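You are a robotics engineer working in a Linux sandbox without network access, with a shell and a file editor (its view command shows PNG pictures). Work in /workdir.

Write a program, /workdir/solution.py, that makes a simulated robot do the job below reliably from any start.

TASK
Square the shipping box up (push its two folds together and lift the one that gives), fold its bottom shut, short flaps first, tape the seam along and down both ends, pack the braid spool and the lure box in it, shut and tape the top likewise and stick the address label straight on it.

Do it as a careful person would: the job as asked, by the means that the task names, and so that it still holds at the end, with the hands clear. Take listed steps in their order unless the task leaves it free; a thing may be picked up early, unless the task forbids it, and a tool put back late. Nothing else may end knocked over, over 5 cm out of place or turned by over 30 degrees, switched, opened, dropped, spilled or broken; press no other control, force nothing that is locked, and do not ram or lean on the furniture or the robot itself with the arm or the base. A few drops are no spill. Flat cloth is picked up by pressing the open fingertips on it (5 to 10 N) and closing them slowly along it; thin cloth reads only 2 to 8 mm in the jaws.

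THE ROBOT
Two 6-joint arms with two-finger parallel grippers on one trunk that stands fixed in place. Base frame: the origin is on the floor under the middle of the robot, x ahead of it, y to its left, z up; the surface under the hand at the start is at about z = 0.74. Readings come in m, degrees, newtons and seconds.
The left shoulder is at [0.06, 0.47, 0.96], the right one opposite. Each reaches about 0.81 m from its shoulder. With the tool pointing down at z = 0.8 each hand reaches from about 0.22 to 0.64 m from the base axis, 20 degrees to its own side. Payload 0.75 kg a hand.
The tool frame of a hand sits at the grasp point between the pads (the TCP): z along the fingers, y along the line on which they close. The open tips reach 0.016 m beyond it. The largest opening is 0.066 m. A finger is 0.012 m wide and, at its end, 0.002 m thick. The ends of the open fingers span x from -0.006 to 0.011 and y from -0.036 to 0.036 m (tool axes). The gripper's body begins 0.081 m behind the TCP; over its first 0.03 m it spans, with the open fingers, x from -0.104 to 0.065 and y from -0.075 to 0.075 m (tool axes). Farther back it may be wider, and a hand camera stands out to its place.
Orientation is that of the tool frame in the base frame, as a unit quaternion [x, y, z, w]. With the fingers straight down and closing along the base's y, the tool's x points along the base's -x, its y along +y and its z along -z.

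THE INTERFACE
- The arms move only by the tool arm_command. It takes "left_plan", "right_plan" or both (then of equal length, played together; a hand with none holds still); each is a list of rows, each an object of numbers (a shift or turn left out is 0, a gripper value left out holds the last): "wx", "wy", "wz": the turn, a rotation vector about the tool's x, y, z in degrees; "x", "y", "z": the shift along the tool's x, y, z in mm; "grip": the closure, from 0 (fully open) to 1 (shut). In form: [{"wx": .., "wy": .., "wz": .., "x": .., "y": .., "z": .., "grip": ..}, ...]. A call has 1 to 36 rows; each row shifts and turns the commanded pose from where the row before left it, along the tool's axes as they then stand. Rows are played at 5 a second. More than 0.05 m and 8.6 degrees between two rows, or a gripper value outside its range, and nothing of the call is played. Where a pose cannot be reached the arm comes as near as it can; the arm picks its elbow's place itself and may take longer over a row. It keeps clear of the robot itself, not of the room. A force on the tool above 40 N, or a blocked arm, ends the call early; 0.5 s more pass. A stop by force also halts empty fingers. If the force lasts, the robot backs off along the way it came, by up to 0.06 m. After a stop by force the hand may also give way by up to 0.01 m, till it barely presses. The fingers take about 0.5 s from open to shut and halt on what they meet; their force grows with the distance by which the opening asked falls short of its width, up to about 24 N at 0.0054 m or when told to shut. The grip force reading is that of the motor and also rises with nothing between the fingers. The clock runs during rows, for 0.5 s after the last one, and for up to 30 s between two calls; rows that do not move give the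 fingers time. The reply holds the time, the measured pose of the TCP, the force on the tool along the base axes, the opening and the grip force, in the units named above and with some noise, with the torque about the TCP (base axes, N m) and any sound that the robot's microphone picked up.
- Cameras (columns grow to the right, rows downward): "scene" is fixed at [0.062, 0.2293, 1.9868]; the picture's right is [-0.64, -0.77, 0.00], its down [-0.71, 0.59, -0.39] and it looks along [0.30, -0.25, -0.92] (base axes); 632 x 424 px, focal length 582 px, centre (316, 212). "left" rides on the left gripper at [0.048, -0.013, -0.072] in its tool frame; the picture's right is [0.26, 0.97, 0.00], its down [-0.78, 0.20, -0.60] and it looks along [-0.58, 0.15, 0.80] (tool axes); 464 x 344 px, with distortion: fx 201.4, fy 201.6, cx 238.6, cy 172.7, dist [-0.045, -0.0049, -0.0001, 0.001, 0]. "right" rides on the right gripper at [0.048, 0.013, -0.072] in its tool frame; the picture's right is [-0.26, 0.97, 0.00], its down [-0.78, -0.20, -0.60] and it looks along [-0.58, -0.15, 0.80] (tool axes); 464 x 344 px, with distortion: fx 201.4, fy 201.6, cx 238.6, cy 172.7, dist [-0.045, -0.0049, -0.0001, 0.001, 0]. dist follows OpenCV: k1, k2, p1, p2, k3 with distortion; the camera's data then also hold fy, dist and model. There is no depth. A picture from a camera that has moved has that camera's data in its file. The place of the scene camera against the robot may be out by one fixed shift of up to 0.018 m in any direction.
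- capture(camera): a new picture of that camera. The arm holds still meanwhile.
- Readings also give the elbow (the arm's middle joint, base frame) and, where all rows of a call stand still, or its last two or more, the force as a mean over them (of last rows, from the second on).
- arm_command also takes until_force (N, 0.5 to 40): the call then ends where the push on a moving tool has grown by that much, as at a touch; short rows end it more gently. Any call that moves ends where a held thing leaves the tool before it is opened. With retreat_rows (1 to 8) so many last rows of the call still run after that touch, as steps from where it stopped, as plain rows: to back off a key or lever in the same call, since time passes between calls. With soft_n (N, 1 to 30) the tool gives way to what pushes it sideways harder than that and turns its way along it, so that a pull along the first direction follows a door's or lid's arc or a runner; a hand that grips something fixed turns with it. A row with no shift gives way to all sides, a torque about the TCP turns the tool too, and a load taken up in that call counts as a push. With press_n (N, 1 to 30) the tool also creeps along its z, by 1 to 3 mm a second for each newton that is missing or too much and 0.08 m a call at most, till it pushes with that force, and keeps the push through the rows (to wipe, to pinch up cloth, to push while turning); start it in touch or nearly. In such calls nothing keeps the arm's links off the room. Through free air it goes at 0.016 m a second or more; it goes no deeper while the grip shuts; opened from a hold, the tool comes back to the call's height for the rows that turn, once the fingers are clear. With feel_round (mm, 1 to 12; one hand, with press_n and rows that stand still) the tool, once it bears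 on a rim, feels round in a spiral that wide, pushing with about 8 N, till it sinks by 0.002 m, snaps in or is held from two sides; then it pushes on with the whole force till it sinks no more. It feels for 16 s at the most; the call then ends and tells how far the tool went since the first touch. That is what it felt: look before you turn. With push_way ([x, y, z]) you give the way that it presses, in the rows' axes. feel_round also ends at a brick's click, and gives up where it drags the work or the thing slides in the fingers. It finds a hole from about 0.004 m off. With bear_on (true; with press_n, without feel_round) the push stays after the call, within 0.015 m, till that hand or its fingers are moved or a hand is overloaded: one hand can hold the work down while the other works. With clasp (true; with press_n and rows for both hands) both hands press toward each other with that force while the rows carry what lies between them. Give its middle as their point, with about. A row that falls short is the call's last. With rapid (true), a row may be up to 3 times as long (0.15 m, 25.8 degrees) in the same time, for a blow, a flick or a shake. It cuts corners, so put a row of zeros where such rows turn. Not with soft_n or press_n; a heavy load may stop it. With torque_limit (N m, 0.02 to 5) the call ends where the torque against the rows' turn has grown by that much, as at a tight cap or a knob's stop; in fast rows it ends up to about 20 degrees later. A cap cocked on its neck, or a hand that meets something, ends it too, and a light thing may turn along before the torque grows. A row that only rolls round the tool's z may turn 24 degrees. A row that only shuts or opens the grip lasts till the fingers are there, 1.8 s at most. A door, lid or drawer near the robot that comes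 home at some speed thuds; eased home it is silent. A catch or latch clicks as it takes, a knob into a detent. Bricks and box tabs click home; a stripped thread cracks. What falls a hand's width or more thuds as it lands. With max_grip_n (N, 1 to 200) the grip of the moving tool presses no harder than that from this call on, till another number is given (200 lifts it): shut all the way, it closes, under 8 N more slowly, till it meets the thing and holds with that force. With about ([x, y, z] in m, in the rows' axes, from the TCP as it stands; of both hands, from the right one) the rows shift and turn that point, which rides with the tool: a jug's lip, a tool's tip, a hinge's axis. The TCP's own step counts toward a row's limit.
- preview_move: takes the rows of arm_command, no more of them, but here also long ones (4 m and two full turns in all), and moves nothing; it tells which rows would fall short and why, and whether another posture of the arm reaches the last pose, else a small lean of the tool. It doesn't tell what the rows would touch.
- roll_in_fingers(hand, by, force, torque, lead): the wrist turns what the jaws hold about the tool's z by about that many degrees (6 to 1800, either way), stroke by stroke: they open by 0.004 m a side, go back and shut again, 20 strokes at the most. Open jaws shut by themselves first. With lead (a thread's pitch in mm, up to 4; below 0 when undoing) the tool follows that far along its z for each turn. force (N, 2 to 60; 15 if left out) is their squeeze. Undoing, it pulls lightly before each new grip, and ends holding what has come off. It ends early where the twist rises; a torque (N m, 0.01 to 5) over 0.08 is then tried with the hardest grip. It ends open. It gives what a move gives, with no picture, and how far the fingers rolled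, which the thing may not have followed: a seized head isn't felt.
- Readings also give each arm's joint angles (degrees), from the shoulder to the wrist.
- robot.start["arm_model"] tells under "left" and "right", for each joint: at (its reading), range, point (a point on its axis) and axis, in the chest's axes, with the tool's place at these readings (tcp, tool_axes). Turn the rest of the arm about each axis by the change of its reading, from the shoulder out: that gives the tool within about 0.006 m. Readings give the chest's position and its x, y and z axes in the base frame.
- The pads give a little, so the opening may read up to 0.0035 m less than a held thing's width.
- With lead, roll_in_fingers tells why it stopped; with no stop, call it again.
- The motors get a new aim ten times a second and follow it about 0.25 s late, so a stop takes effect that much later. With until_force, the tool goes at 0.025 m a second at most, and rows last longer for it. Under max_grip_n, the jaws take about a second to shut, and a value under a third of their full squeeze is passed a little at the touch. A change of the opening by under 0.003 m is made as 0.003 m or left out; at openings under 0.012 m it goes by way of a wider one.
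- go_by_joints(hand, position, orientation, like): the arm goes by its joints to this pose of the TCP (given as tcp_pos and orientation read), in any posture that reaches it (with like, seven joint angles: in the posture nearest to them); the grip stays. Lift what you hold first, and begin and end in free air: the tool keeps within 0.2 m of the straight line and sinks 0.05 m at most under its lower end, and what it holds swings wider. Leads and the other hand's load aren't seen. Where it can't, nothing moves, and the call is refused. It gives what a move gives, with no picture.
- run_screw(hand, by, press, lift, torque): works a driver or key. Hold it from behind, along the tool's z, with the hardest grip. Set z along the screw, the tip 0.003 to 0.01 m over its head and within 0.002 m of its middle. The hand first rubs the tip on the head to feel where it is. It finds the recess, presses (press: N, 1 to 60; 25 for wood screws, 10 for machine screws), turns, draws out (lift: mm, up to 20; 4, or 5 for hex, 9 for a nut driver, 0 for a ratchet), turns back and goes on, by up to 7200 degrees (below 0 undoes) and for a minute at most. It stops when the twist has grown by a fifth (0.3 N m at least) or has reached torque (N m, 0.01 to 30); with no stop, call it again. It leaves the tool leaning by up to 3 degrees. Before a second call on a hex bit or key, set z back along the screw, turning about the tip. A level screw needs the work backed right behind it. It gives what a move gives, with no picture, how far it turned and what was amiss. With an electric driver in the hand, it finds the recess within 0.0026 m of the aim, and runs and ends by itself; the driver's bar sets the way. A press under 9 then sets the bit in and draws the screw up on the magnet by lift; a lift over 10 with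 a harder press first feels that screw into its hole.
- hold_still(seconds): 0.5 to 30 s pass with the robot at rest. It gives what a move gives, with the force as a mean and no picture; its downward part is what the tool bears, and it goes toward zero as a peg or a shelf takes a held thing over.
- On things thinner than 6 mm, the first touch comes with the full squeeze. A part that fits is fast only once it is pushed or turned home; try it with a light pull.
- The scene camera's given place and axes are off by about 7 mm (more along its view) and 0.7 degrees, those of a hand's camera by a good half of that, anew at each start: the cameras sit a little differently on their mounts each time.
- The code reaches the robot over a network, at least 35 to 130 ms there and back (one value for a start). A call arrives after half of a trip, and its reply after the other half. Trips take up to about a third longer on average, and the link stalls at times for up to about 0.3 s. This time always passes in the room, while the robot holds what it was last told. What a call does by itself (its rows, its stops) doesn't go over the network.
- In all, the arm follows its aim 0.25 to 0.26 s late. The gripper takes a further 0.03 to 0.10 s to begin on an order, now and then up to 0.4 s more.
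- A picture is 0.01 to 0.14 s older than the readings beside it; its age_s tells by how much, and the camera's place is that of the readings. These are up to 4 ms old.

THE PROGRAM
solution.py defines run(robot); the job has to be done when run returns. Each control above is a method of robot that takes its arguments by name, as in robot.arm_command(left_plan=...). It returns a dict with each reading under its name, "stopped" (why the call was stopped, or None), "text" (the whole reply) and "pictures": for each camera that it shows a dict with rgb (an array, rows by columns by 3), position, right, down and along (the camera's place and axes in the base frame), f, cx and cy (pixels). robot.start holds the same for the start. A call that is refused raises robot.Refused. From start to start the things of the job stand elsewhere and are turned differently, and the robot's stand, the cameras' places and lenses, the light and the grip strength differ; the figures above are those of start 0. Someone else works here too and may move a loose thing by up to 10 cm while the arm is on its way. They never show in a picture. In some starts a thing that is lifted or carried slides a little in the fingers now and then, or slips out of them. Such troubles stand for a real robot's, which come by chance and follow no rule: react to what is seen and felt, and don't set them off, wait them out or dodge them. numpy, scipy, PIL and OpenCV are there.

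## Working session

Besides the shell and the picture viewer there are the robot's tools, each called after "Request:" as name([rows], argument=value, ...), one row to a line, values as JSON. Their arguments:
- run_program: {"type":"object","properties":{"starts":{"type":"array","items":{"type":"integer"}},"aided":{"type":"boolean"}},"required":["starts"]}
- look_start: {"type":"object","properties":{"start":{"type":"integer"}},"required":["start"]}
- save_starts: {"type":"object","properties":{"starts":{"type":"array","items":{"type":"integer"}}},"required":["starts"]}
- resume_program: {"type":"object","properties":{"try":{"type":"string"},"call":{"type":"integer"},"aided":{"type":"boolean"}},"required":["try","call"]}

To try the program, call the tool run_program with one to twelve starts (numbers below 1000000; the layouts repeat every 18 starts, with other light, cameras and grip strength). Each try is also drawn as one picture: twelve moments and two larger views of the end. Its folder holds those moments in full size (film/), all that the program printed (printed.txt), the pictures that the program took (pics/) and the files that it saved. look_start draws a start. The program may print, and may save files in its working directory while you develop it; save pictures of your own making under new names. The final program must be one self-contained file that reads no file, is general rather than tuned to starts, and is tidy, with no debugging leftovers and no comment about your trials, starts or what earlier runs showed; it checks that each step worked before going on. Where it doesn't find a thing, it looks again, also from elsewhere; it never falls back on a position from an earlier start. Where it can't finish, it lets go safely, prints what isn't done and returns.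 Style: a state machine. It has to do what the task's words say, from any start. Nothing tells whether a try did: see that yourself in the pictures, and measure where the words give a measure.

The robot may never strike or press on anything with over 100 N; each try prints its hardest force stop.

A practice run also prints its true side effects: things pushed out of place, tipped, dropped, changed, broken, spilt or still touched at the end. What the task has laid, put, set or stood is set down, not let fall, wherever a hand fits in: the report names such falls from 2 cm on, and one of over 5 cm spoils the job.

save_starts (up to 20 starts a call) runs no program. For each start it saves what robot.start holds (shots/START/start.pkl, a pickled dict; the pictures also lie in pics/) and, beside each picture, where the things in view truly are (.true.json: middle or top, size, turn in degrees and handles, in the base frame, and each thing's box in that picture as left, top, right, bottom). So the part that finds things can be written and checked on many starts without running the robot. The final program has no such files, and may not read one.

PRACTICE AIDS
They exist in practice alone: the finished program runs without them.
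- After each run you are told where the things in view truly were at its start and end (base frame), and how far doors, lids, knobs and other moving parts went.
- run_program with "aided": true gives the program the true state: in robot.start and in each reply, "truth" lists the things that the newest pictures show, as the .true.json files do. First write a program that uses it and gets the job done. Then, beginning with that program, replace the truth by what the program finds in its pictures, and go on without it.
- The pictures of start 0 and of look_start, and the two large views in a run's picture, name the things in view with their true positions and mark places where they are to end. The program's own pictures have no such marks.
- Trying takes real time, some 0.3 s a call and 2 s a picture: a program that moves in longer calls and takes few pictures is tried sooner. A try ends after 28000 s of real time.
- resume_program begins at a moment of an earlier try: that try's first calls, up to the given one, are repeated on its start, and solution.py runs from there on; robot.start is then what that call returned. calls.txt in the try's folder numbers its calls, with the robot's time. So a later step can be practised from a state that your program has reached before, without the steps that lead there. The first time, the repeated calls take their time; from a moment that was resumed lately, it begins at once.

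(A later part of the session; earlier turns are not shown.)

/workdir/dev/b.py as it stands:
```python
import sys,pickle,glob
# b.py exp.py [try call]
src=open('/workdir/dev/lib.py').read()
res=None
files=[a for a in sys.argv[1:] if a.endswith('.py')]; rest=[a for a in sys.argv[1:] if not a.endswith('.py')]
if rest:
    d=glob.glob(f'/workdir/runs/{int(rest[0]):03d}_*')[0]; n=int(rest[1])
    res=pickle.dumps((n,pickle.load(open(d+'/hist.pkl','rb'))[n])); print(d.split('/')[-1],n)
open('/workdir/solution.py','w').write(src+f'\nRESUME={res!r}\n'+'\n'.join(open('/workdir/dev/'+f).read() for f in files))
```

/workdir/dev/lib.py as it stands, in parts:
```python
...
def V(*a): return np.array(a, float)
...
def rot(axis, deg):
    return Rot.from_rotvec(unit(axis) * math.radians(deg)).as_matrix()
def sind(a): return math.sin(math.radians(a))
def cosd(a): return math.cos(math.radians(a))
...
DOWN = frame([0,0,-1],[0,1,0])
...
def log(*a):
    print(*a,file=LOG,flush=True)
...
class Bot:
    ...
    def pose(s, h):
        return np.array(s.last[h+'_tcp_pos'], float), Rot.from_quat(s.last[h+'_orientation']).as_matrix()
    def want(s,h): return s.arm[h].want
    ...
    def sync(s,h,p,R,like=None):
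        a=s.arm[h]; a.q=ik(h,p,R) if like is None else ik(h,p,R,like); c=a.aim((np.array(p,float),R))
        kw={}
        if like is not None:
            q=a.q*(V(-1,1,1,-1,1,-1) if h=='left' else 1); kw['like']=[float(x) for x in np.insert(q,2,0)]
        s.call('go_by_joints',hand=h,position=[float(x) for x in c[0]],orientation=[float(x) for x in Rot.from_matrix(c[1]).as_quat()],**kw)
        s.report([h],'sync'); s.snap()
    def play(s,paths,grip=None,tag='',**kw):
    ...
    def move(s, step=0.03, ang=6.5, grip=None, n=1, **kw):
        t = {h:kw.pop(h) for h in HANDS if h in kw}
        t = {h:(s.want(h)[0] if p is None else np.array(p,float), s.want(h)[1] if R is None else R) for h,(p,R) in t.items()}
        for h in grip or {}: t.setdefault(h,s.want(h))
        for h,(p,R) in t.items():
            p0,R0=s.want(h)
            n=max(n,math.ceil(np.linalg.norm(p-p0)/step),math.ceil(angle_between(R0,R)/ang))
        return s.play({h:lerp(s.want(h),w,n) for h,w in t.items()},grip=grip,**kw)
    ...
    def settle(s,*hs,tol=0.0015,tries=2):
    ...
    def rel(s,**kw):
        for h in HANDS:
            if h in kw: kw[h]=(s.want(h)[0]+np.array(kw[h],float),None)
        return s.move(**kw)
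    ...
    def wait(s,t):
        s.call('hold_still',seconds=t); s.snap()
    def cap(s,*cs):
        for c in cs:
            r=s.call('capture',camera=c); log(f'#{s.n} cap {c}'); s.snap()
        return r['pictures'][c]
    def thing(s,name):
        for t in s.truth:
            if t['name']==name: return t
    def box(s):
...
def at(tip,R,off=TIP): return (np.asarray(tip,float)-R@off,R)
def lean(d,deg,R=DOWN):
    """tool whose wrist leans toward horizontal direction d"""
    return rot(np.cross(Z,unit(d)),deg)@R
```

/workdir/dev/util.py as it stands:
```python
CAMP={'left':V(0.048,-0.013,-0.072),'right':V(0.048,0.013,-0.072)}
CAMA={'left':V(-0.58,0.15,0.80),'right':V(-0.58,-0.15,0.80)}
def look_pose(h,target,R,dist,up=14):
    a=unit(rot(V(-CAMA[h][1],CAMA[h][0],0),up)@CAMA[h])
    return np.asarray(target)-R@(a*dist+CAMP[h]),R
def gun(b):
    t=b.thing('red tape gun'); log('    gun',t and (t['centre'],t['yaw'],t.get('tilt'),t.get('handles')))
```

```bash
cd /workdir/dev; cat >> util.py <<'E'
def blank(b):
    w=b.thing('shipping box back wall'); a=math.atan2(-w['axis'][1],-w['axis'][0]); B=rot(Z,math.degrees(a))
    c=V(*w['centre'])+B@V(0,0.17,0); c[2]=0.74
    return c,B
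E
cat > f1.py <<'E'
def exp(b):
    c,B=blank(b); b.mem['c']=c; b.mem['B']=B
    P=lambda x,y,z:c+B@V(x,y,z)
    b.sync('left',V(0.33,0.13,1.0),DOWN); b.sync('right',V(0.33,-0.2,1.0),DOWN)
    RL=lean(V(-0.6,1,0),22,rot(Z,-60)@DOWN)
    RR=B@lean(-X,15,rot(Z,90)@DOWN); off=V(0,0.033,0.016)
    b.move(left=at(P(-0.01,0.07,0.04),RL),right=at(P(-0.148,-0.20,0.04),RR,off),grip={'left':1,'right':0})
    b.move(left=at(P(-0.01,0.07,0.015),RL),right=at(P(-0.148,-0.20,0.004),RR,off),step=0.01); b.settle('left','right')
    b.move(left=at(P(-0.01,0.07,0.0),RL),step=0.003)
    b.move(right=at(P(-0.128,-0.20,0.004),RR,off),step=0.003); b.box(); b.cap('right')
    r=0.075
    for a0,a1 in((0,12),(12,24),(24,40)):
        b.play({'right':[at(P(-0.051-r*cosd(a),-0.20,0.004+r*sind(a)),RR,off) for a in np.arange(a0+4,a1+1,4)]}); b.box()
    b.cap('right')
    b.rel(right=(-0.03,0,0.01),step=0.01); b.box(); b.wait(5); b.box()
E
python3 b.py util.py f1.py
```

```text
(no output)
```

Request:
run_program(starts=[4], aided=true)

```text
start 4: the program ran to its end; ended at 23 s after 15 calls; force stops 0; side effects: order carton left is still touched; picture: runs/016_start4/film.png
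truly, at the start (base frame, m): shipping box middle [0.45, -0.09, 0.742], turned -90.0 degrees; braid spool middle [0.41, 0.085, 0.76], turned -173.0 degrees; shipping box inside top [0.405, -0.09, 0.828], turned -90.0 degrees; lure box middle [0.389, 0.234, 0.757], turned -20.0 degrees; address label middle [0.57, 0.14, 0.815], turned -90.0 degrees; shipping box front bottom flap middle [0.356, -0.09, 0.742], turned to 0.0 degrees (shut 90.0, open 0.0); shipping box left bottom flap middle [0.36, -0.055, 0.749], turned to 0.0 degrees (shut 90.0, open 0.0); shipping box back bottom flap middle [0.356, -0.26, 0.752], turned to 0.0 degrees (shut 90.0, open 0.0); shipping box left wall middle [0.45, -0.055, 0.749], turned to 2.0 degrees (shut 90.0, open 0.0); shipping box back wall middle [0.45, -0.26, 0.752], turned to 178.0 degrees (shut 90.0, open 0.0); label feeder middle [0.596, 0.14, 0.777], turned -90.0 degrees; shipping box left top flap middle [0.54, -0.055, 0.749], turned to 0.0 degrees (shut 90.0, open 0.0); shipping box front top flap middle [0.544, -0.09, 0.742], turned to 0.0 degrees (shut 90.0, open 0.0); shipping box back top flap middle [0.544, -0.26, 0.752], turned to 0.0 degrees (shut 90.0, open 0.0); black crank grip middle [0.48, 0.485, 0.766], turned -90.0 degrees; gold cap nut middle [0.55, 0.5, 0.757], turned -90.0 degrees
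truly, at the end (base frame, m): shipping box middle [0.457, -0.094, 0.742], turned -88.0 degrees; braid spool middle [0.41, 0.085, 0.76], turned -173.0 degrees; shipping box inside top [0.413, -0.096, 0.828], turned -88.0 degrees; lure box middle [0.389, 0.234, 0.757], turned -20.0 degrees; address label middle [0.57, 0.14, 0.815], turned -90.0 degrees; shipping box left wall middle [0.456, -0.059, 0.749], turned to 2.0 degrees (shut 90.0, open 0.0); shipping box back bottom flap middle [0.369, -0.267, 0.752], turned to -0.1 degrees (shut 90.0, open 0.0); shipping box left bottom flap middle [0.366, -0.062, 0.749], turned to 0.0 degrees (shut 90.0, open 0.0); shipping box left top flap middle [0.546, -0.056, 0.749], turned to 0.0 degrees (shut 90.0, open 0.0); shipping box front bottom flap middle [0.363, -0.097, 0.742], turned to 0.0 degrees (shut 90.0, open 0.0); shipping box front top flap middle [0.551, -0.091, 0.742], turned to 0.0 degrees (shut 90.0, open 0.0); shipping box back wall middle [0.462, -0.264, 0.752], turned to 178.0 degrees (shut 90.0, open 0.0); label feeder middle [0.596, 0.14, 0.777], turned -90.0 degrees; shipping box back top flap middle [0.556, -0.261, 0.752], turned to 0.0 degrees (shut 90.0, open 0.0); red tape gun middle [0.464, -0.491, 0.769], turned 10.0 degrees; leaflet middle [0.784, -0.175, 0.873], turned -90.0 degrees
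truly, parts that move: shipping box front bottom flap turns from 90 (shut) to 0 (open) degrees: 0 at the start, 0 to 0 on the way, 0 at the end; shipping box left bottom flap turns from 90 (shut) to 0 (open) degrees: 0 at the start, 0 to 0 on the way, 0 at the end; shipping box back bottom flap turns from 90 (shut) to 0 (open) degrees: 0 at the start, -5.3 to 0.1 on the way, -0.1 at the end; shipping box left wall turns from 90 (shut) to 0 (open) degrees: 2 at the start, 2 to 2 on the way, 2 at the end; shipping box back wall turns from 90 (shut) to 0 (open) degrees: 178 at the start, 178 to 178 on the way, 178 at the end; shipping box left top flap turns from 90 (shut) to 0 (open) degrees: 0 at the start, 0 to 0 on the way, 0 at the end; shipping box front top flap turns from 90 (shut) to 0 (open) degrees: 0 at the start, 0 to 0 on the way, 0 at the end; shipping box back top flap turns from 90 (shut) to 0 (open) degrees: 0 at the start, 0 to 0 on the way, 0 at the end
```

```bash
cd /workdir/dev; ./L | cut -c1-200; ./P 3 1
```

```text
/workdir/runs/016_start4
#1 sync l 329 131 1002 e -1 1 2 F -4 6 -1 w66
#2 sync r 331 -196 998 e 1 4 -2 F 5 7 1 w66
#3  l 438 -14 799 e 1 0 4 F -6 6 2 w0
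#3  r 331 -288 804 e 1 2 0 F 1 1 2 w66
#4  l 438 -15 772 e 1 0 2 F -6 8 2 w0
#4  r 330 -289 768 e 1 1 0 F 1 3 3 w66
#5 settle l 437 -17 771 e 0 -2 1 F -5 7 2 w0
#6 settle l 436 -14 768 e -1 0 -2 F 5 -6 -1 w0
#6 settle r 329 -290 768 e 0 0 0 F 2 2 -4 w66
#7  l 439 -17 768 e 2 -2 13 F -7 8 14 w0
#8  r 348 -290 767 e -2 0 -1 F -8 -4 3 w66
    BOX[0.455, -0.094, 0.742] y-89 t0 lw=2
#10  r 352 -290 782 e -2 0 -2 F -2 0 -7 w66
    BOX[0.457, -0.094, 0.742] y-88 t0 babof=-5 lw=2
#11  r 358 -289 799 e 0 1 0 F -1 -1 -4 w66
    BOX[0.457, -0.094, 0.742] y-88 t0 lw=2
#12  r 369 -289 817 e -1 1 0 F -1 0 -5 w66
    BOX[0.457, -0.094, 0.742] y-88 t0 lw=2
#14  r 340 -290 827 e 0 0 1 F 5 3 -3 w66
    BOX[0.457, -0.094, 0.742] y-88 t0 lw=2
    BOX[0.457, -0.094, 0.742] y-88 t0 lw=2
```

```bash
cd /workdir/dev; cat > f1.py <<'E'
def exp(b):
    c,B=blank(b); b.mem['c']=c; b.mem['B']=B
    P=lambda x,y,z:c+B@V(x,y,z)
    b.sync('left',V(0.33,0.13,1.0),DOWN); b.sync('right',V(0.33,-0.2,1.0),DOWN)
    RL=lean(V(-0.4,1,0),35,rot(Z,-68)@DOWN)
    RR=B@lean(-X,22,rot(Z,90)@DOWN); off=V(0,0.033,0.016); y=-0.15
    b.move(left=at(P(0.0,-0.02,0.04),RL),right=at(P(-0.148,y,0.04),RR,off),grip={'left':0,'right':0})
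    b.move(left=at(P(0.0,-0.02,0.02),RL),right=at(P(-0.148,y,0.004),RR,off),step=0.01); b.settle('left','right')
    b.move(left=at(P(0.0,-0.02,0.0),RL),step=0.003)
    b.move(right=at(P(-0.122,y,0.004),RR,off),step=0.003); b.box(); b.cap('right')
    r=0.068
    for a0,a1 in((0,12),(12,24),(24,40)):
        b.play({'right':[at(P(-0.051-r*cosd(a),y,0.004+r*sind(a)),RR,off) for a in np.arange(a0+4,a1+1,4)]}); b.box()
    b.cap('right')
    b.rel(right=(-0.03,0,0.01),step=0.01); b.box(); b.wait(5); b.box()
E
python3 b.py util.py f1.py
```

```text
(no output)
```

Request:
run_program(starts=[4], aided=true)

```text
start 4: the program ran to its end; ended at 24 s after 15 calls; force stops 0; side effects: order carton left is still touched; picture: runs/017_start4/film.png
truly, at the start (base frame, m): shipping box middle [0.45, -0.09, 0.742], turned -90.0 degrees; braid spool middle [0.41, 0.085, 0.76], turned -173.0 degrees; shipping box inside top [0.405, -0.09, 0.828], turned -90.0 degrees; lure box middle [0.389, 0.234, 0.757], turned -20.0 degrees; address label middle [0.57, 0.14, 0.815], turned -90.0 degrees; shipping box front bottom flap middle [0.356, -0.09, 0.742], turned to 0.0 degrees (shut 90.0, open 0.0); shipping box left bottom flap middle [0.36, -0.055, 0.749], turned to 0.0 degrees (shut 90.0, open 0.0); shipping box back bottom flap middle [0.356, -0.26, 0.752], turned to 0.0 degrees (shut 90.0, open 0.0); shipping box left wall middle [0.45, -0.055, 0.749], turned to 2.0 degrees (shut 90.0, open 0.0); shipping box back wall middle [0.45, -0.26, 0.752], turned to 178.0 degrees (shut 90.0, open 0.0); label feeder middle [0.596, 0.14, 0.777], turned -90.0 degrees; shipping box left top flap middle [0.54, -0.055, 0.749], turned to 0.0 degrees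 (shut 90.0, open 0.0); shipping box front top flap middle [0.544, -0.09, 0.742], turned to 0.0 degrees (shut 90.0, open 0.0); shipping box back top flap middle [0.544, -0.26, 0.752], turned to 0.0 degrees (shut 90.0, open 0.0); black crank grip middle [0.48, 0.485, 0.766], turned -90.0 degrees; gold cap nut middle [0.55, 0.5, 0.757], turned -90.0 degrees
truly, at the end (base frame, m): shipping box middle [0.465, -0.093, 0.742], turned -86.0 degrees; braid spool middle [0.41, 0.085, 0.76], turned -173.0 degrees; shipping box inside top [0.421, -0.096, 0.828], turned -86.0 degrees; lure box middle [0.389, 0.234, 0.757], turned -20.0 degrees; address label middle [0.57, 0.14, 0.815], turned -90.0 degrees; shipping box left wall middle [0.463, -0.058, 0.749], turned to 2.0 degrees (shut 90.0, open 0.0); shipping box back bottom flap middle [0.383, -0.269, 0.755], turned to -4.4 degrees (shut 90.0, open 0.0); shipping box front top flap middle [0.559, -0.087, 0.742], turned to 0.9 degrees (shut 90.0, open 0.0); shipping box front bottom flap middle [0.372, -0.099, 0.742], turned to 0.0 degrees (shut 90.0, open 0.0); shipping box left top flap middle [0.553, -0.052, 0.749], turned to -0.6 degrees (shut 90.0, open 0.0); shipping box left bottom flap middle [0.373, -0.064, 0.749], turned to 0.0 degrees (shut 90.0, open 0.0); shipping box back wall middle [0.476, -0.263, 0.752], turned to 178.0 degrees (shut 90.0, open 0.0); shipping box back top flap middle [0.57, -0.257, 0.752], turned to -0.5 degrees (shut 90.0, open 0.0); label feeder middle [0.596, 0.14, 0.777], turned -90.0 degrees; red tape gun middle [0.464, -0.491, 0.769], turned 10.0 degrees; leaflet middle [0.784, -0.175, 0.873], turned -90.0 degrees
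truly, parts that move: shipping box front bottom flap turns from 90 (shut) to 0 (open) degrees: 0 at the start, 0 to 0 on the way, 0 at the end; shipping box left bottom flap turns from 90 (shut) to 0 (open) degrees: 0 at the start, 0 to 0 on the way, 0 at the end; shipping box back bottom flap turns from 90 (shut) to 0 (open) degrees: 0 at the start, -21.8 to 0 on the way, -4.4 at the end; shipping box left wall turns from 90 (shut) to 0 (open) degrees: 2 at the start, 2 to 2 on the way, 2 at the end; shipping box back wall turns from 90 (shut) to 0 (open) degrees: 178 at the start, 178 to 178 on the way, 178 at the end; shipping box left top flap turns from 90 (shut) to 0 (open) degrees: 0 at the start, -0.6 to 0 on the way, -0.6 at the end; shipping box front top flap turns from 90 (shut) to 0 (open) degrees: 0 at the start, 0 to 0.9 on the way, 0.9 at the end; shipping box back top flap turns from 90 (shut) to 0 (open) degrees: 0 at the start, -0.5 to 0 on the way, -0.5 at the end
```

```bash
cd /workdir/dev; ./L | cut -c1-200; ./P 3 1
```

```text
/workdir/runs/017_start4
#1 sync l 329 132 1002 e -1 2 2 F -4 6 -1 w66
#2 sync r 331 -196 998 e 1 4 -1 F 6 6 1 w66
#3  l 446 -100 798 e 0 1 5 F -7 8 2 w66
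#3  r 327 -238 807 e 0 3 0 F 1 2 2 w66
#4  l 448 -102 778 e 2 -1 5 F -7 8 3 w66
#4  r 326 -238 770 e -1 2 -1 F 0 0 2 w66
#5 settle l 448 -103 775 e 1 -1 2 F -7 7 2 w66
#5 settle r 326 -241 771 e 0 -1 0 F 2 3 -4 w66
#6 settle l 448 -101 772 e 1 1 -2 F 4 -5 5 w66
#7  l 452 -106 772 e 6 -5 18 F -7 9 12 w66
#8  r 350 -242 769 e -3 -2 -2 F -7 -5 2 w66
    BOX[0.46, -0.096, 0.742] y-89 t0 lw=2
#10  r 353 -243 781 e -4 -3 -4 F -4 -1 -7 w66
    BOX[0.461, -0.096, 0.742] y-88 t0 babof=-8 lw=2
#11  r 356 -243 792 e -6 -3 -7 F -5 -2 -9 w66
    BOX[0.462, -0.096, 0.742] y-88 t1 babof=-14 lw=2
#12  r 366 -243 808 e -6 -3 -7 F -4 -1 -9 w66
    BOX[0.465, -0.094, 0.743] y-87 t1 babof=-22 lw=2
#14  r 343 -241 825 e 2 -1 0 F 5 3 -2 w66
    BOX[0.465, -0.093, 0.742] y-86 t0 babof=-4 lw=2
    BOX[0.465, -0.093, 0.742] y-86 t0 babof=-4 lw=2
```

```bash
cd /workdir/dev; cat > f4.py <<'E'
def exp(b):
    c,B=blank(b); c[2]=0.74
    P=lambda x,y,z:c+B@V(x,y,z)
    RR=b.want('right')[1]; off=V(0,0.033,0.016); y=-0.15
    r=0.064
    for a0,a1 in((35,60),(60,90),(90,120)):
        b.play({'right':[at(P(-0.051-r*cosd(a),y,0.008+r*sind(a)),RR,off) for a in np.arange(a0+5,a1+1,5)]}); b.box()
        if a1<100:
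            b.move(right=at(P(-0.051-r*cosd(a1-28),y,0.008+r*sind(a1-28)),RR,off),step=0.01); b.box()
            b.move(right=at(P(-0.051-r*cosd(a1),y,0.008+r*sind(a1)),RR,off),step=0.01); b.box()
    b.play({'right':[at(P(-0.051-r*cosd(a),y,0.008+r*sind(a)),RR,off) for a in np.arange(115,79,-5)]}); b.box()
    b.rel(right=(-0.01,0,0.06),step=0.01); b.box(); b.wait(10); b.box(); b.cap('scene')
E
python3 b.py util.py f4.py 17 12
```

```text
017_start4 12
```

Request:
resume_program(try="017_start4", call=12, aided=true)

```text
start 4: the program ran to its end; ended at 42 s after 11 calls; force stops 0; side effects: order carton left is still touched; picture: runs/018_start4/film.png
truly, at the start (base frame, m): shipping box middle [0.45, -0.09, 0.742], turned -90.0 degrees; braid spool middle [0.41, 0.085, 0.76], turned -173.0 degrees; shipping box inside top [0.405, -0.09, 0.828], turned -90.0 degrees; lure box middle [0.389, 0.234, 0.757], turned -20.0 degrees; address label middle [0.57, 0.14, 0.815], turned -90.0 degrees; shipping box front bottom flap middle [0.356, -0.09, 0.742], turned to 0.0 degrees (shut 90.0, open 0.0); shipping box left bottom flap middle [0.36, -0.055, 0.749], turned to 0.0 degrees (shut 90.0, open 0.0); shipping box back bottom flap middle [0.356, -0.26, 0.752], turned to 0.0 degrees (shut 90.0, open 0.0); shipping box left wall middle [0.45, -0.055, 0.749], turned to 2.0 degrees (shut 90.0, open 0.0); shipping box back wall middle [0.45, -0.26, 0.752], turned to 178.0 degrees (shut 90.0, open 0.0); label feeder middle [0.596, 0.14, 0.777], turned -90.0 degrees; shipping box left top flap middle [0.54, -0.055, 0.749], turned to 0.0 degrees (shut 90.0, open 0.0); shipping box front top flap middle [0.544, -0.09, 0.742], turned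 to 0.0 degrees (shut 90.0, open 0.0); shipping box back top flap middle [0.544, -0.26, 0.752], turned to 0.0 degrees (shut 90.0, open 0.0); black crank grip middle [0.48, 0.485, 0.766], turned -90.0 degrees; gold cap nut middle [0.55, 0.5, 0.757], turned -90.0 degrees
truly, at the end (base frame, m): shipping box middle [0.47, -0.084, 0.742], turned -76.0 degrees; braid spool middle [0.41, 0.085, 0.76], turned -173.0 degrees; shipping box inside top [0.427, -0.095, 0.828], turned -76.0 degrees; lure box middle [0.389, 0.234, 0.757], turned -20.0 degrees; address label middle [0.57, 0.14, 0.815], turned -90.0 degrees; shipping box left wall middle [0.461, -0.05, 0.749], turned to 2.0 degrees (shut 90.0, open 0.0); shipping box front top flap middle [0.561, -0.061, 0.742], turned to 1.0 degrees (shut 90.0, open 0.0); shipping box front bottom flap middle [0.379, -0.108, 0.742], turned to -0.0 degrees (shut 90.0, open 0.0); shipping box left top flap middle [0.548, -0.028, 0.749], turned to -0.6 degrees (shut 90.0, open 0.0); shipping box left bottom flap middle [0.374, -0.073, 0.749], turned to 0.0 degrees (shut 90.0, open 0.0); shipping box back bottom flap middle [0.422, -0.272, 0.758], turned to -8.4 degrees (shut 90.0, open 0.0); shipping box back wall middle [0.512, -0.249, 0.752], turned to 178.0 degrees (shut 90.0, open 0.0); shipping box back top flap middle [0.603, -0.225, 0.752], turned to -0.5 degrees (shut 90.0, open 0.0); label feeder middle [0.596, 0.14, 0.777], turned -90.0 degrees; red tape gun middle [0.464, -0.491, 0.769], turned 10.0 degrees; leaflet middle [0.784, -0.175, 0.873], turned -90.0 degrees
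truly, parts that move: shipping box front bottom flap turns from 90 (shut) to 0 (open) degrees: 0 at the start, 0 to 0 on the way, -0 at the end; shipping box left bottom flap turns from 90 (shut) to 0 (open) degrees: 0 at the start, 0 to 0 on the way, 0 at the end; shipping box back bottom flap turns from 90 (shut) to 0 (open) degrees: 0 at the start, -21.7 to 0 on the way, -8.4 at the end; shipping box left wall turns from 90 (shut) to 0 (open) degrees: 2 at the start, 2 to 2 on the way, 2 at the end; shipping box back wall turns from 90 (shut) to 0 (open) degrees: 178 at the start, 178 to 178 on the way, 178 at the end; shipping box left top flap turns from 90 (shut) to 0 (open) degrees: 0 at the start, -0.6 to 0 on the way, -0.6 at the end; shipping box front top flap turns from 90 (shut) to 0 (open) degrees: 0 at the start, 0 to 1 on the way, 1 at the end; shipping box back top flap turns from 90 (shut) to 0 (open) degrees: 0 at the start, -0.5 to 0 on the way, -0.5 at the end
```

```bash
cd /workdir/dev; ./L | cut -c1-200; ./P 3 1
```

```text
/workdir/runs/018_start4
#13  r 415 -249 829 e 0 -1 -1 F -3 -2 -2 w66
    BOX[0.47, -0.084, 0.742] y-76 t0 babof=-8 ftf=1 lw=2
#14  r 395 -250 809 e 1 -1 0 F 2 0 2 w66
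    BOX[0.47, -0.084, 0.742] y-76 t0 babof=-8 ftf=1 lw=2
#15  r 415 -250 830 e 0 -2 -1 F -1 0 -4 w66
    BOX[0.47, -0.084, 0.742] y-76 t0 babof=-8 ftf=1 lw=2
#16  r 447 -248 840 e -1 -2 0 F -6 -4 1 w66
    BOX[0.47, -0.084, 0.742] y-76 t0 babof=-8 ftf=1 lw=2
#17  r 419 -249 832 e 1 -1 0 F 6 4 -2 w66
    BOX[0.47, -0.084, 0.742] y-76 t0 babof=-8 ftf=1 lw=2
#18  r 447 -248 840 e 0 -2 1 F -5 -3 1 w66
    BOX[0.47, -0.084, 0.742] y-76 t0 babof=-8 ftf=1 lw=2
#19  r 479 -245 832 e -1 0 1 F -6 -3 0 w66
    BOX[0.47, -0.084, 0.742] y-76 t0 babof=-8 ftf=1 lw=2
#20  r 438 -248 838 e 1 -2 0 F 5 3 -3 w66
    BOX[0.47, -0.084, 0.742] y-76 t0 babof=-8 ftf=1 lw=2
#21  r 426 -248 897 e -1 -2 -1 F -1 0 -4 w66
    BOX[0.47, -0.084, 0.742] y-76 t0 babof=-8 ftf=1 lw=2
    BOX[0.47, -0.084, 0.742] y-76 t0 babof=-8 ftf=1 lw=2
```

```bash
cd /workdir/dev; cat > f4.py <<'E'
def exp(b):
    RR=b.want('right')[1]; off=V(0,0.033,0.011)
    f=b.thing('shipping box back bottom flap'); log(f)
    c,B=blank(b)
    p,R=b.pose('right'); loc=B.T@(p+R@off-c); log(loc); y=loc[1]
    P=lambda x,y,z:c+B@V(x,y,z)
    r=0.079
    for a0,a1 in((22,37),(37,52),(52,67)):
        b.play({'right':[at(P(-0.051-r*cosd(a+3),y,0.010+r*sind(a+3)),RR,off) for a in np.arange(a0+5,a1+1,5)]}); b.box()
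    b.cap('right')
    c,B=blank(b); a=68
    # pinch
    r=0.07
    b.play({'right':[at(P(-0.051-r*cosd(a),y,0.012+r*sind(a)),RR,V(0,0.033*(1-k/8),0.011))+(k/8,) for k in range(1,9)]}); b.box(); b.cap('right')
E
python3 b.py util.py f4.py 17 12
```

```text
017_start4 12
```

Request:
resume_program(try="017_start4", call=12, aided=true)

```text
start 4: the program ran to its end; ended at 22 s after 6 calls; force stops 0; side effects: order carton left is still touched; picture: runs/019_start4/film.png
truly, at the start (base frame, m): shipping box middle [0.45, -0.09, 0.742], turned -90.0 degrees; braid spool middle [0.41, 0.085, 0.76], turned -173.0 degrees; shipping box inside top [0.405, -0.09, 0.828], turned -90.0 degrees; lure box middle [0.389, 0.234, 0.757], turned -20.0 degrees; address label middle [0.57, 0.14, 0.815], turned -90.0 degrees; shipping box front bottom flap middle [0.356, -0.09, 0.742], turned to 0.0 degrees (shut 90.0, open 0.0); shipping box left bottom flap middle [0.36, -0.055, 0.749], turned to 0.0 degrees (shut 90.0, open 0.0); shipping box back bottom flap middle [0.356, -0.26, 0.752], turned to 0.0 degrees (shut 90.0, open 0.0); shipping box left wall middle [0.45, -0.055, 0.749], turned to 2.0 degrees (shut 90.0, open 0.0); shipping box back wall middle [0.45, -0.26, 0.752], turned to 178.0 degrees (shut 90.0, open 0.0); label feeder middle [0.596, 0.14, 0.777], turned -90.0 degrees; shipping box left top flap middle [0.54, -0.055, 0.749], turned to 0.0 degrees (shut 90.0, open 0.0); shipping box front top flap middle [0.544, -0.09, 0.742], turned to 0.0 degrees (shut 90.0, open 0.0); shipping box back top flap middle [0.544, -0.26, 0.752], turned to 0.0 degrees (shut 90.0, open 0.0); black crank grip middle [0.48, 0.485, 0.766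], turned -90.0 degrees; gold cap nut middle [0.55, 0.5, 0.757], turned -90.0 degrees
truly, at the end (base frame, m): shipping box inside top [0.426, -0.094, 0.828], turned -81.0 degrees; lure box middle [0.389, 0.234, 0.757], turned -20.0 degrees; address label middle [0.57, 0.14, 0.815], turned -90.0 degrees; shipping box left wall middle [0.465, -0.052, 0.749], turned to 2.0 degrees (shut 90.0, open 0.0); shipping box back bottom flap middle [0.406, -0.269, 0.759], turned to -9.7 degrees (shut 90.0, open 0.0); shipping box front top flap middle [0.563, -0.072, 0.742], turned to 0.9 degrees (shut 90.0, open 0.0); shipping box front bottom flap middle [0.378, -0.102, 0.742], turned to 0.0 degrees (shut 90.0, open 0.0); shipping box left top flap middle [0.553, -0.038, 0.749], turned to -0.6 degrees (shut 90.0, open 0.0); shipping box left bottom flap middle [0.376, -0.066, 0.749], turned to 0.0 degrees (shut 90.0, open 0.0); shipping box back wall middle [0.498, -0.254, 0.752], turned to 178.0 degrees (shut 90.0, open 0.0); shipping box back top flap middle [0.59, -0.239, 0.752], turned to -0.5 degrees (shut 90.0, open 0.0); red tape gun middle [0.464, -0.491, 0.769], turned 10.0 degrees; label feeder middle [0.596, 0.14, 0.777], turned -90.0 degrees; leaflet middle [0.784, -0.175, 0.873], turned -90.0 degrees
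truly, parts that move: shipping box front bottom flap turns from 90 (shut) to 0 (open) degrees: 0 at the start, 0 to 0 on the way, 0 at the end; shipping box left bottom flap turns from 90 (shut) to 0 (open) degrees: 0 at the start, 0 to 0 on the way, 0 at the end; shipping box back bottom flap turns from 90 (shut) to 0 (open) degrees: 0 at the start, -26.3 to 0 on the way, -9.7 at the end; shipping box left wall turns from 90 (shut) to 0 (open) degrees: 2 at the start, 2 to 2 on the way, 2 at the end; shipping box back wall turns from 90 (shut) to 0 (open) degrees: 178 at the start, 178 to 178 on the way, 178 at the end; shipping box left top flap turns from 90 (shut) to 0 (open) degrees: 0 at the start, -0.6 to 0 on the way, -0.6 at the end; shipping box front top flap turns from 90 (shut) to 0 (open) degrees: 0 at the start, 0 to 0.9 on the way, 0.9 at the end; shipping box back top flap turns from 90 (shut) to 0 (open) degrees: 0 at the start, -0.5 to 0 on the way, -0.5 at the end
```

```bash
cd /workdir/dev; ./L | cut -c1-300; ./P 3 1
```

```text
/workdir/runs/019_start4
{'name': 'shipping box back bottom flap', 'centre': [0.385, -0.269, 0.77], 'handles': [[0.355, -0.31, 0.783]], 'moves': 'turns', 'axis': [0.06, -1.0, 0.0], 'pivot': [0.425, -0.266, 0.753], 'now': -21.7, 'shut_open': [90.0, 0.0]}
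[-0.13492397 -0.14159548  0.04564979]
#13  r 382 -244 817 e -6 -2 -7 F -4 0 -9 w66
    babof=-26 lw=2
#14  r 403 -241 837 e 0 -1 0 F -1 0 -4 w66
    babof=-10 lw=2
#15  r 421 -240 847 e -1 -1 0 F -5 -3 1 w66
    babof=-10 lw=2
#17  r 415 -239 827 e 1 -1 0 F 6 3 -2 w0
    babof=-10 lw=2
```

```bash
cd /workdir/dev; cat > f5.py <<'E'
def exp(b):
    c,B=blank(b); b.mem['c']=c; b.mem['B']=B
    P=lambda x,y,z:c+B@V(x,y,z)
    b.sync('left',V(0.33,0.13,1.0),DOWN); b.sync('right',V(0.33,-0.2,1.0),DOWN)
    b.cap('scene')
    d=rot(Z,-22)@Y
    RL=B@lean(Y,25,DOWN)
    RR=B@lean(-d,14,rot(Z,-22)@DOWN); off=V(0,-0.033,0.016)
    L=P(-0.035,0.12,0); K=P(-0.1355,-0.2865,0)
    b.move(left=at(L+V(0,0.012,0.05),RL),right=at(K-d*0.012+V(0,0,0.05),RR,off),grip={'left':1,'right':0})
    b.move(left=at(L+V(0,0.010,0.002),RL),right=at(K-d*0.012+V(0,0,0.003),RR,off),step=0.01); b.settle('left','right')
    b.cap('right')
    for k in range(1,7):
        b.move(left=at(L+V(0,0.010,0.002)-d*0.009*k,RL),right=at(K-d*0.012+d*0.011*k+V(0,0,0.003),RR,off),step=0.003); b.box()
    b.cap('right','left')
E
python3 b.py util.py f5.py
```

```text
(no output)
```

Request:
run_program(starts=[11], aided=true)

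```text
start 11: the program ran to its end; ended at 21 s after 16 calls; force stops 1, the hardest at 41 N; side effects: order carton is still touched; order carton back bottom is still touched; order carton right bottom is still touched; order carton left is still touched; picture: runs/020_start11/film.png
truly, at the start (base frame, m): braid spool middle [0.493, 0.155, 0.76], turned 89.0 degrees; shipping box inside top [0.405, -0.14, 0.828], turned -90.0 degrees; lure box middle [0.323, 0.164, 0.757], turned -91.0 degrees; address label middle [0.57, 0.09, 0.815], turned -90.0 degrees; shipping box left bottom flap middle [0.36, -0.105, 0.749], turned to 0.0 degrees (shut 90.0, open 0.0); shipping box front bottom flap middle [0.356, -0.14, 0.742], turned to 0.0 degrees (shut 90.0, open 0.0); shipping box left wall middle [0.45, -0.105, 0.749], turned to 2.0 degrees (shut 90.0, open 0.0); shipping box back bottom flap middle [0.356, -0.31, 0.752], turned to 0.0 degrees (shut 90.0, open 0.0); shipping box back wall middle [0.45, -0.31, 0.752], turned to 178.0 degrees (shut 90.0, open 0.0); shipping box left top flap middle [0.54, -0.105, 0.749], turned to 0.0 degrees (shut 90.0, open 0.0); shipping box front top flap middle [0.544, -0.14, 0.742], turned to 0.0 degrees (shut 90.0, open 0.0); label feeder middle [0.596, 0.09, 0.777], turned -90.0 degrees; shipping box back top flap middle [0.544, -0.31, 0.752], turned to 0.0 degrees (shut 90.0, open 0.0)
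truly, at the end (base frame, m): shipping box middle [0.49, -0.128, 0.743], turned -94.0 degrees; braid spool middle [0.493, 0.155, 0.76], turned 89.0 degrees; shipping box inside top [0.445, -0.125, 0.83], turned -94.0 degrees; lure box middle [0.323, 0.164, 0.757], turned -91.0 degrees; address label middle [0.57, 0.09, 0.815], turned -90.0 degrees; shipping box back bottom flap middle [0.383, -0.29, 0.753], turned to 0.5 degrees (shut 90.0, open 0.0); shipping box left wall middle [0.492, -0.093, 0.751], turned to 2.6 degrees (shut 90.0, open 0.0); shipping box left bottom flap middle [0.403, -0.086, 0.751], turned to 0.0 degrees (shut 90.0, open 0.0); shipping box front bottom flap middle [0.396, -0.121, 0.743], turned to 0.0 degrees (shut 90.0, open 0.0); shipping box back wall middle [0.477, -0.297, 0.753], turned to 177.4 degrees (shut 90.0, open 0.0); shipping box left top flap middle [0.582, -0.1, 0.751], turned to -0.0 degrees (shut 90.0, open 0.0); label feeder middle [0.596, 0.09, 0.777], turned -90.0 degrees; shipping box front top flap middle [0.583, -0.135, 0.743], turned to 0.4 degrees (shut 90.0, open 0.0); red tape gun middle [0.464, -0.541, 0.769], turned 10.0 degrees; shipping box back top flap middle [0.57, -0.305, 0.753], turned to 0.0 degrees (shut 90.0, open 0.0); leaflet middle [0.784, -0.225, 0.873], turned -90.0 degrees
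truly, parts that move: shipping box left bottom flap turns from 90 (shut) to 0 (open) degrees: 0 at the start, 0 to 0 on the way, 0 at the end; shipping box front bottom flap turns from 90 (shut) to 0 (open) degrees: 0 at the start, 0 to 0 on the way, 0 at the end; shipping box left wall turns from 90 (shut) to 0 (open) degrees: 2 at the start, 2 to 2.6 on the way, 2.6 at the end; shipping box back bottom flap turns from 90 (shut) to 0 (open) degrees: 0 at the start, 0 to 0.5 on the way, 0.5 at the end; shipping box back wall turns from 90 (shut) to 0 (open) degrees: 178 at the start, 177.4 to 178 on the way, 177.4 at the end; shipping box left top flap turns from 90 (shut) to 0 (open) degrees: 0 at the start, 0 to 0 on the way, -0 at the end; shipping box front top flap turns from 90 (shut) to 0 (open) degrees: 0 at the start, 0 to 0.4 on the way, 0.4 at the end; shipping box back top flap turns from 90 (shut) to 0 (open) degrees: 0 at the start, 0 to 0 on the way, 0 at the end
```

```bash
cd /workdir/dev; ./L | cut -c1-200; ./P 3 1 t
```

```text
/workdir/runs/020_start11
#1 sync l 333 131 1007 e 3 1 7 F 0 -1 2 w66
#2 sync r 331 -197 998 e 1 3 -2 F 4 5 1 w66
#4  l 418 -1 809 e 2 1 4 F -7 6 2 w0
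#4  r 320 -412 813 e -1 -1 -1 F 1 0 4 w66
#5  l 419 -3 760 e 4 0 3 F -6 7 3 w0
#5  r 320 -413 766 e 0 -1 0 F 1 1 3 w66
#6 settle l 414 -6 759 e -1 -3 2 F -3 4 2 w0
#7 settle l 414 -3 755 e -1 1 -1 F -2 -1 3 w0
#9  l 410 -11 756 e -2 1 -1 F -6 7 2 w0
#9  r 327 -403 766 e 3 -1 0 F -4 -1 2 w66
    lw=2
#10  l 410 -15 756 e 2 5 -1 F -7 10 4 w0
#10  r 331 -395 765 e 3 -4 -1 F -5 -5 3 w66
    lw=2
#11  l 416 -15 756 e 11 14 -1 F -7 17 7 w0
#11  r 335 -393 764 e 2 -12 -3 F -5 -10 3 w66
    lw=2
#12  l 423 -15 756 e 21 22 -1 F -8 20 9 w0
#12  r 337 -391 763 e 0 -21 -4 F -13 -20 10 w66
    lw=2
#13  l 429 -14 756 e 30 31 -1 F -1 2 3 w0
#13  r 338 -391 763 e -3 -31 -4 F -3 0 7 w66
    !! stopped in row 4 (right hand): the force on the tool passed its limit at 41 N (the readings are from after the stop); the commanded pose is now the me []
    lw=2
#14  l 456 -5 759 e 61 49 2 F -3 30 2 w0
#14  r 350 -375 764 e 5 -25 -3 F -12 -23 3 w66
    lw=3
```

View /tmp/a.png

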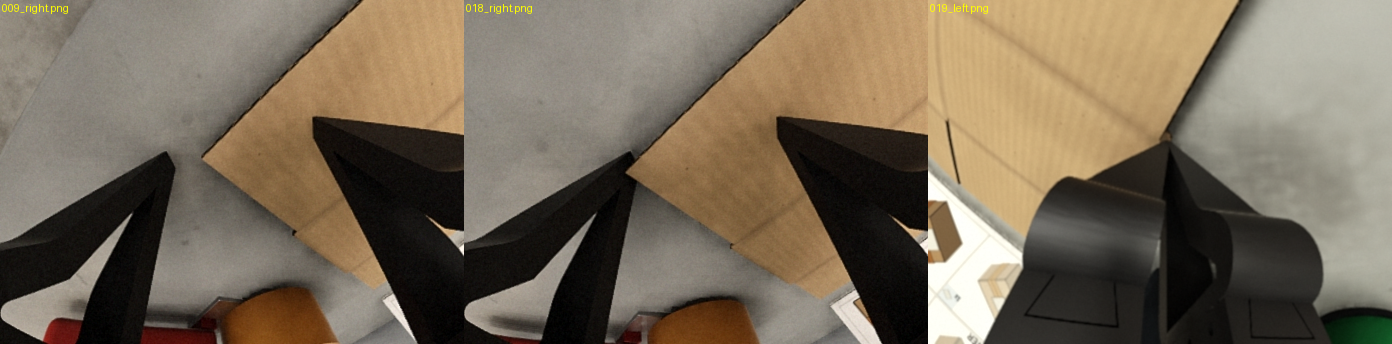

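```bash
cd /workdir/dev; cat > f1.py <<'E'
def exp(b):
    c,B=blank(b); b.mem['c']=c; b.mem['B']=B
    P=lambda x,y,z:c+B@V(x,y,z)
    b.sync('left',V(0.33,0.13,1.0),DOWN); b.sync('right',V(0.33,-0.2,1.0),DOWN)
    RL=lean(V(-0.4,1,0),35,rot(Z,-68)@DOWN)
    RR=B@lean(-X,42,rot(Z,-90)@DOWN); off=V(0,-0.033,0.016); y=-0.17
    b.move(left=at(P(-0.02,0.0,0.04),RL),right=at(P(-0.146,y,0.04),RR,off),grip={'left':0,'right':0})
    b.move(left=at(P(-0.02,0.0,0.02),RL),right=at(P(-0.144,y,0.006),RR,off),step=0.01); b.settle('left','right')
    b.move(left=at(P(-0.02,0.0,-0.003),RL),step=0.003)
    c,B=blank(b)
    b.cap('right')
    b.move(right=at(P(-0.125,y,0.006),RR,off),step=0.003); b.box(); b.cap('right')
    for a0,a1 in((0,12),(12,24),(24,44)):
        b.play({'right':[at(P(-0.051-(0.074-a*0.0004)*cosd(a),y,0.006+(0.074-a*0.0004)*sind(a)),RR,off) for a in np.arange(a0+4,a1+1,4)]}); b.box()
    b.cap('right')
    a=46; r=0.056
    b.play({'right':[at(P(-0.051-r*cosd(a),y,0.012+r*sind(a)),RR,V(0,-0.033*(1-k/8),0.016))+(k/8,) for k in range(1,9)]}); b.box(); b.cap('right')
E
python3 b.py util.py f1.py
```

```text
(no output)
```

Request:
run_program(starts=[4], aided=true)

```text
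start 4: the program ran to its end; ended at 18 s after 16 calls; force stops 0; side effects: none; picture: runs/021_start4/film.png
truly, at the start (base frame, m): shipping box middle [0.45, -0.09, 0.742], turned -90.0 degrees; braid spool middle [0.41, 0.085, 0.76], turned -173.0 degrees; shipping box inside top [0.405, -0.09, 0.828], turned -90.0 degrees; lure box middle [0.389, 0.234, 0.757], turned -20.0 degrees; address label middle [0.57, 0.14, 0.815], turned -90.0 degrees; shipping box front bottom flap middle [0.356, -0.09, 0.742], turned to 0.0 degrees (shut 90.0, open 0.0); shipping box left bottom flap middle [0.36, -0.055, 0.749], turned to 0.0 degrees (shut 90.0, open 0.0); shipping box back bottom flap middle [0.356, -0.26, 0.752], turned to 0.0 degrees (shut 90.0, open 0.0); shipping box left wall middle [0.45, -0.055, 0.749], turned to 2.0 degrees (shut 90.0, open 0.0); shipping box back wall middle [0.45, -0.26, 0.752], turned to 178.0 degrees (shut 90.0, open 0.0); label feeder middle [0.596, 0.14, 0.777], turned -90.0 degrees; shipping box left top flap middle [0.54, -0.055, 0.749], turned to 0.0 degrees (shut 90.0, open 0.0); shipping box front top flap middle [0.544, -0.09, 0.742], turned to 0.0 degrees (shut 90.0, open 0.0); shipping box back top flap middle [0.544, -0.26, 0.752], turned to 0.0 degrees (shut 90.0, open 0.0); black crank grip middle [0.48, 0.485, 0.766], turned -90.0 degrees; gold cap nut middle [0.55, 0.5, 0.757], turned -90.0 degrees
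truly, at the end (base frame, m): shipping box middle [0.45, -0.09, 0.742], turned -90.0 degrees; braid spool middle [0.41, 0.085, 0.76], turned -173.0 degrees; shipping box inside top [0.405, -0.09, 0.828], turned -90.0 degrees; lure box middle [0.389, 0.234, 0.757], turned -20.0 degrees; address label middle [0.57, 0.14, 0.815], turned -90.0 degrees; shipping box left wall middle [0.45, -0.055, 0.749], turned to 2.0 degrees (shut 90.0, open 0.0); shipping box left bottom flap middle [0.36, -0.055, 0.749], turned to 0.0 degrees (shut 90.0, open 0.0); shipping box front bottom flap middle [0.356, -0.09, 0.742], turned to 0.0 degrees (shut 90.0, open 0.0); shipping box back bottom flap middle [0.356, -0.26, 0.752], turned to 0.0 degrees (shut 90.0, open 0.0); shipping box left top flap middle [0.54, -0.055, 0.749], turned to 0.0 degrees (shut 90.0, open 0.0); shipping box front top flap middle [0.544, -0.09, 0.742], turned to 0.0 degrees (shut 90.0, open 0.0); shipping box back wall middle [0.45, -0.26, 0.752], turned to 178.0 degrees (shut 90.0, open 0.0); shipping box back top flap middle [0.544, -0.26, 0.752], turned to 0.0 degrees (shut 90.0, open 0.0); label feeder middle [0.596, 0.14, 0.777], turned -90.0 degrees; red tape gun middle [0.464, -0.491, 0.769], turned 10.0 degrees; leaflet middle [0.784, -0.175, 0.873], turned -90.0 degrees
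truly, parts that move: shipping box front bottom flap turns from 90 (shut) to 0 (open) degrees: 0 at the start, 0 to 0 on the way, 0 at the end; shipping box left bottom flap turns from 90 (shut) to 0 (open) degrees: 0 at the start, 0 to 0 on the way, 0 at the end; shipping box back bottom flap turns from 90 (shut) to 0 (open) degrees: 0 at the start, 0 to 0 on the way, 0 at the end; shipping box left wall turns from 90 (shut) to 0 (open) degrees: 2 at the start, 2 to 2 on the way, 2 at the end; shipping box back wall turns from 90 (shut) to 0 (open) degrees: 178 at the start, 178 to 178 on the way, 178 at the end; shipping box left top flap turns from 90 (shut) to 0 (open) degrees: 0 at the start, 0 to 0 on the way, 0 at the end; shipping box front top flap turns from 90 (shut) to 0 (open) degrees: 0 at the start, 0 to 0 on the way, 0 at the end; shipping box back top flap turns from 90 (shut) to 0 (open) degrees: 0 at the start, 0 to 0 on the way, 0 at the end
```

```bash
cd /workdir/dev; ./L | cut -c1-200; ./P 4 0.8 t
```

```text
/workdir/runs/021_start4
#1 sync l 329 132 1002 e -1 2 2 F -4 6 -1 w66
#2 sync r 331 -196 998 e 1 4 -2 F 6 6 1 w66
   IK? right [ 0.32  -0.248  0.851] [ 52.   0. 139. -55.  25. 165.] [  54.    3.  141.  -69.   25. -174.]
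#3  l 405 -42 838 e -22 40 45 F -5 6 1 w66
#3  r 322 -245 856 e 4 15 42 F 2 1 3 w66
    !! None ['right hand out of reach, approached as far as the arm can: row 12 (row 12: joint 6 at its end (1 is at the shoulder); short by 0.007 m and 3.0 degre
#4  l 406 -43 836 e -20 38 63 F -2 3 2 w66
#4  r 321 -245 854 e 1 15 74 F 1 -1 2 w66
    !! None ['right hand out of reach, approached as far as the arm can: row 1 (row 1: joint 6 at its end (1 is at the shoulder); short by 0.005 m and 0.0 degrees
#5 settle l 417 -41 832 e -9 41 59 F -3 2 2 w66
#5 settle r 311 -261 844 e -9 -1 64 F 3 3 -2 w66
#6 settle l 420 -44 826 e -7 38 53 F -3 3 2 w66
#6 settle r 309 -252 845 e -11 8 65 F 1 -1 3 w66
#7  l 420 -44 807 e -7 38 57 F 1 0 2 w66
#9  r 322 -248 838 e -17 12 58 F -5 -3 2 w66
    BOX[0.45, -0.09, 0.742] y-90 t0 lw=2
#11  r 330 -241 850 e -15 19 55 F -1 0 -4 w66
    BOX[0.45, -0.09, 0.742] y-90 t0 lw=2
#12  r 340 -235 859 e -14 25 53 F -1 -1 -4 w66
    BOX[0.45, -0.09, 0.742] y-90 t0 lw=2
#13  r 359 -227 874 e -14 33 55 F -4 -4 0 w66
    BOX[0.45, -0.09, 0.742] y-90 t0 lw=2
#15  r 337 -245 857 e -12 15 53 F 4 3 -2 w0
    BOX[0.45, -0.09, 0.742] y-90 t0 lw=2
```

View /tmp/a.png

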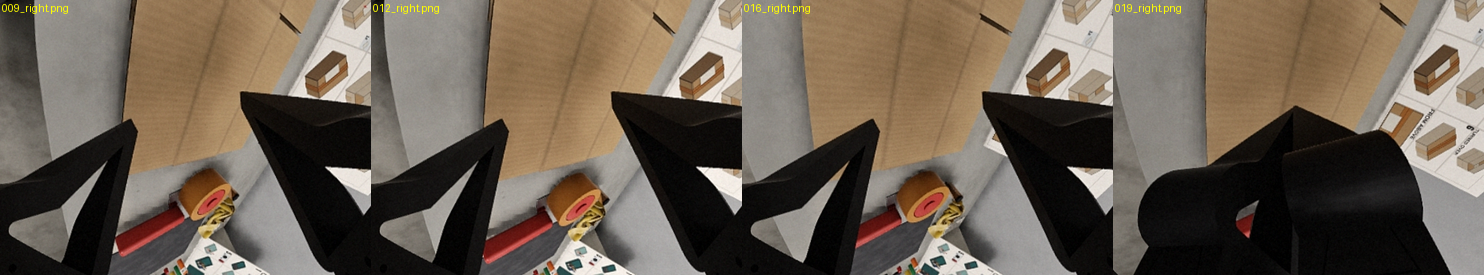

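```bash
cd /workdir/dev; sed -i 's/rot(Z,-90)@DOWN); off=V(0,-0.033,0.016)/rot(Z,90)@DOWN); off=V(0,0.033,0.016)/; s/V(0,-0.033\*(1-k/V(0,0.033*(1-k/' f1.py; python3 b.py util.py f1.py
```

```text
(no output)
```

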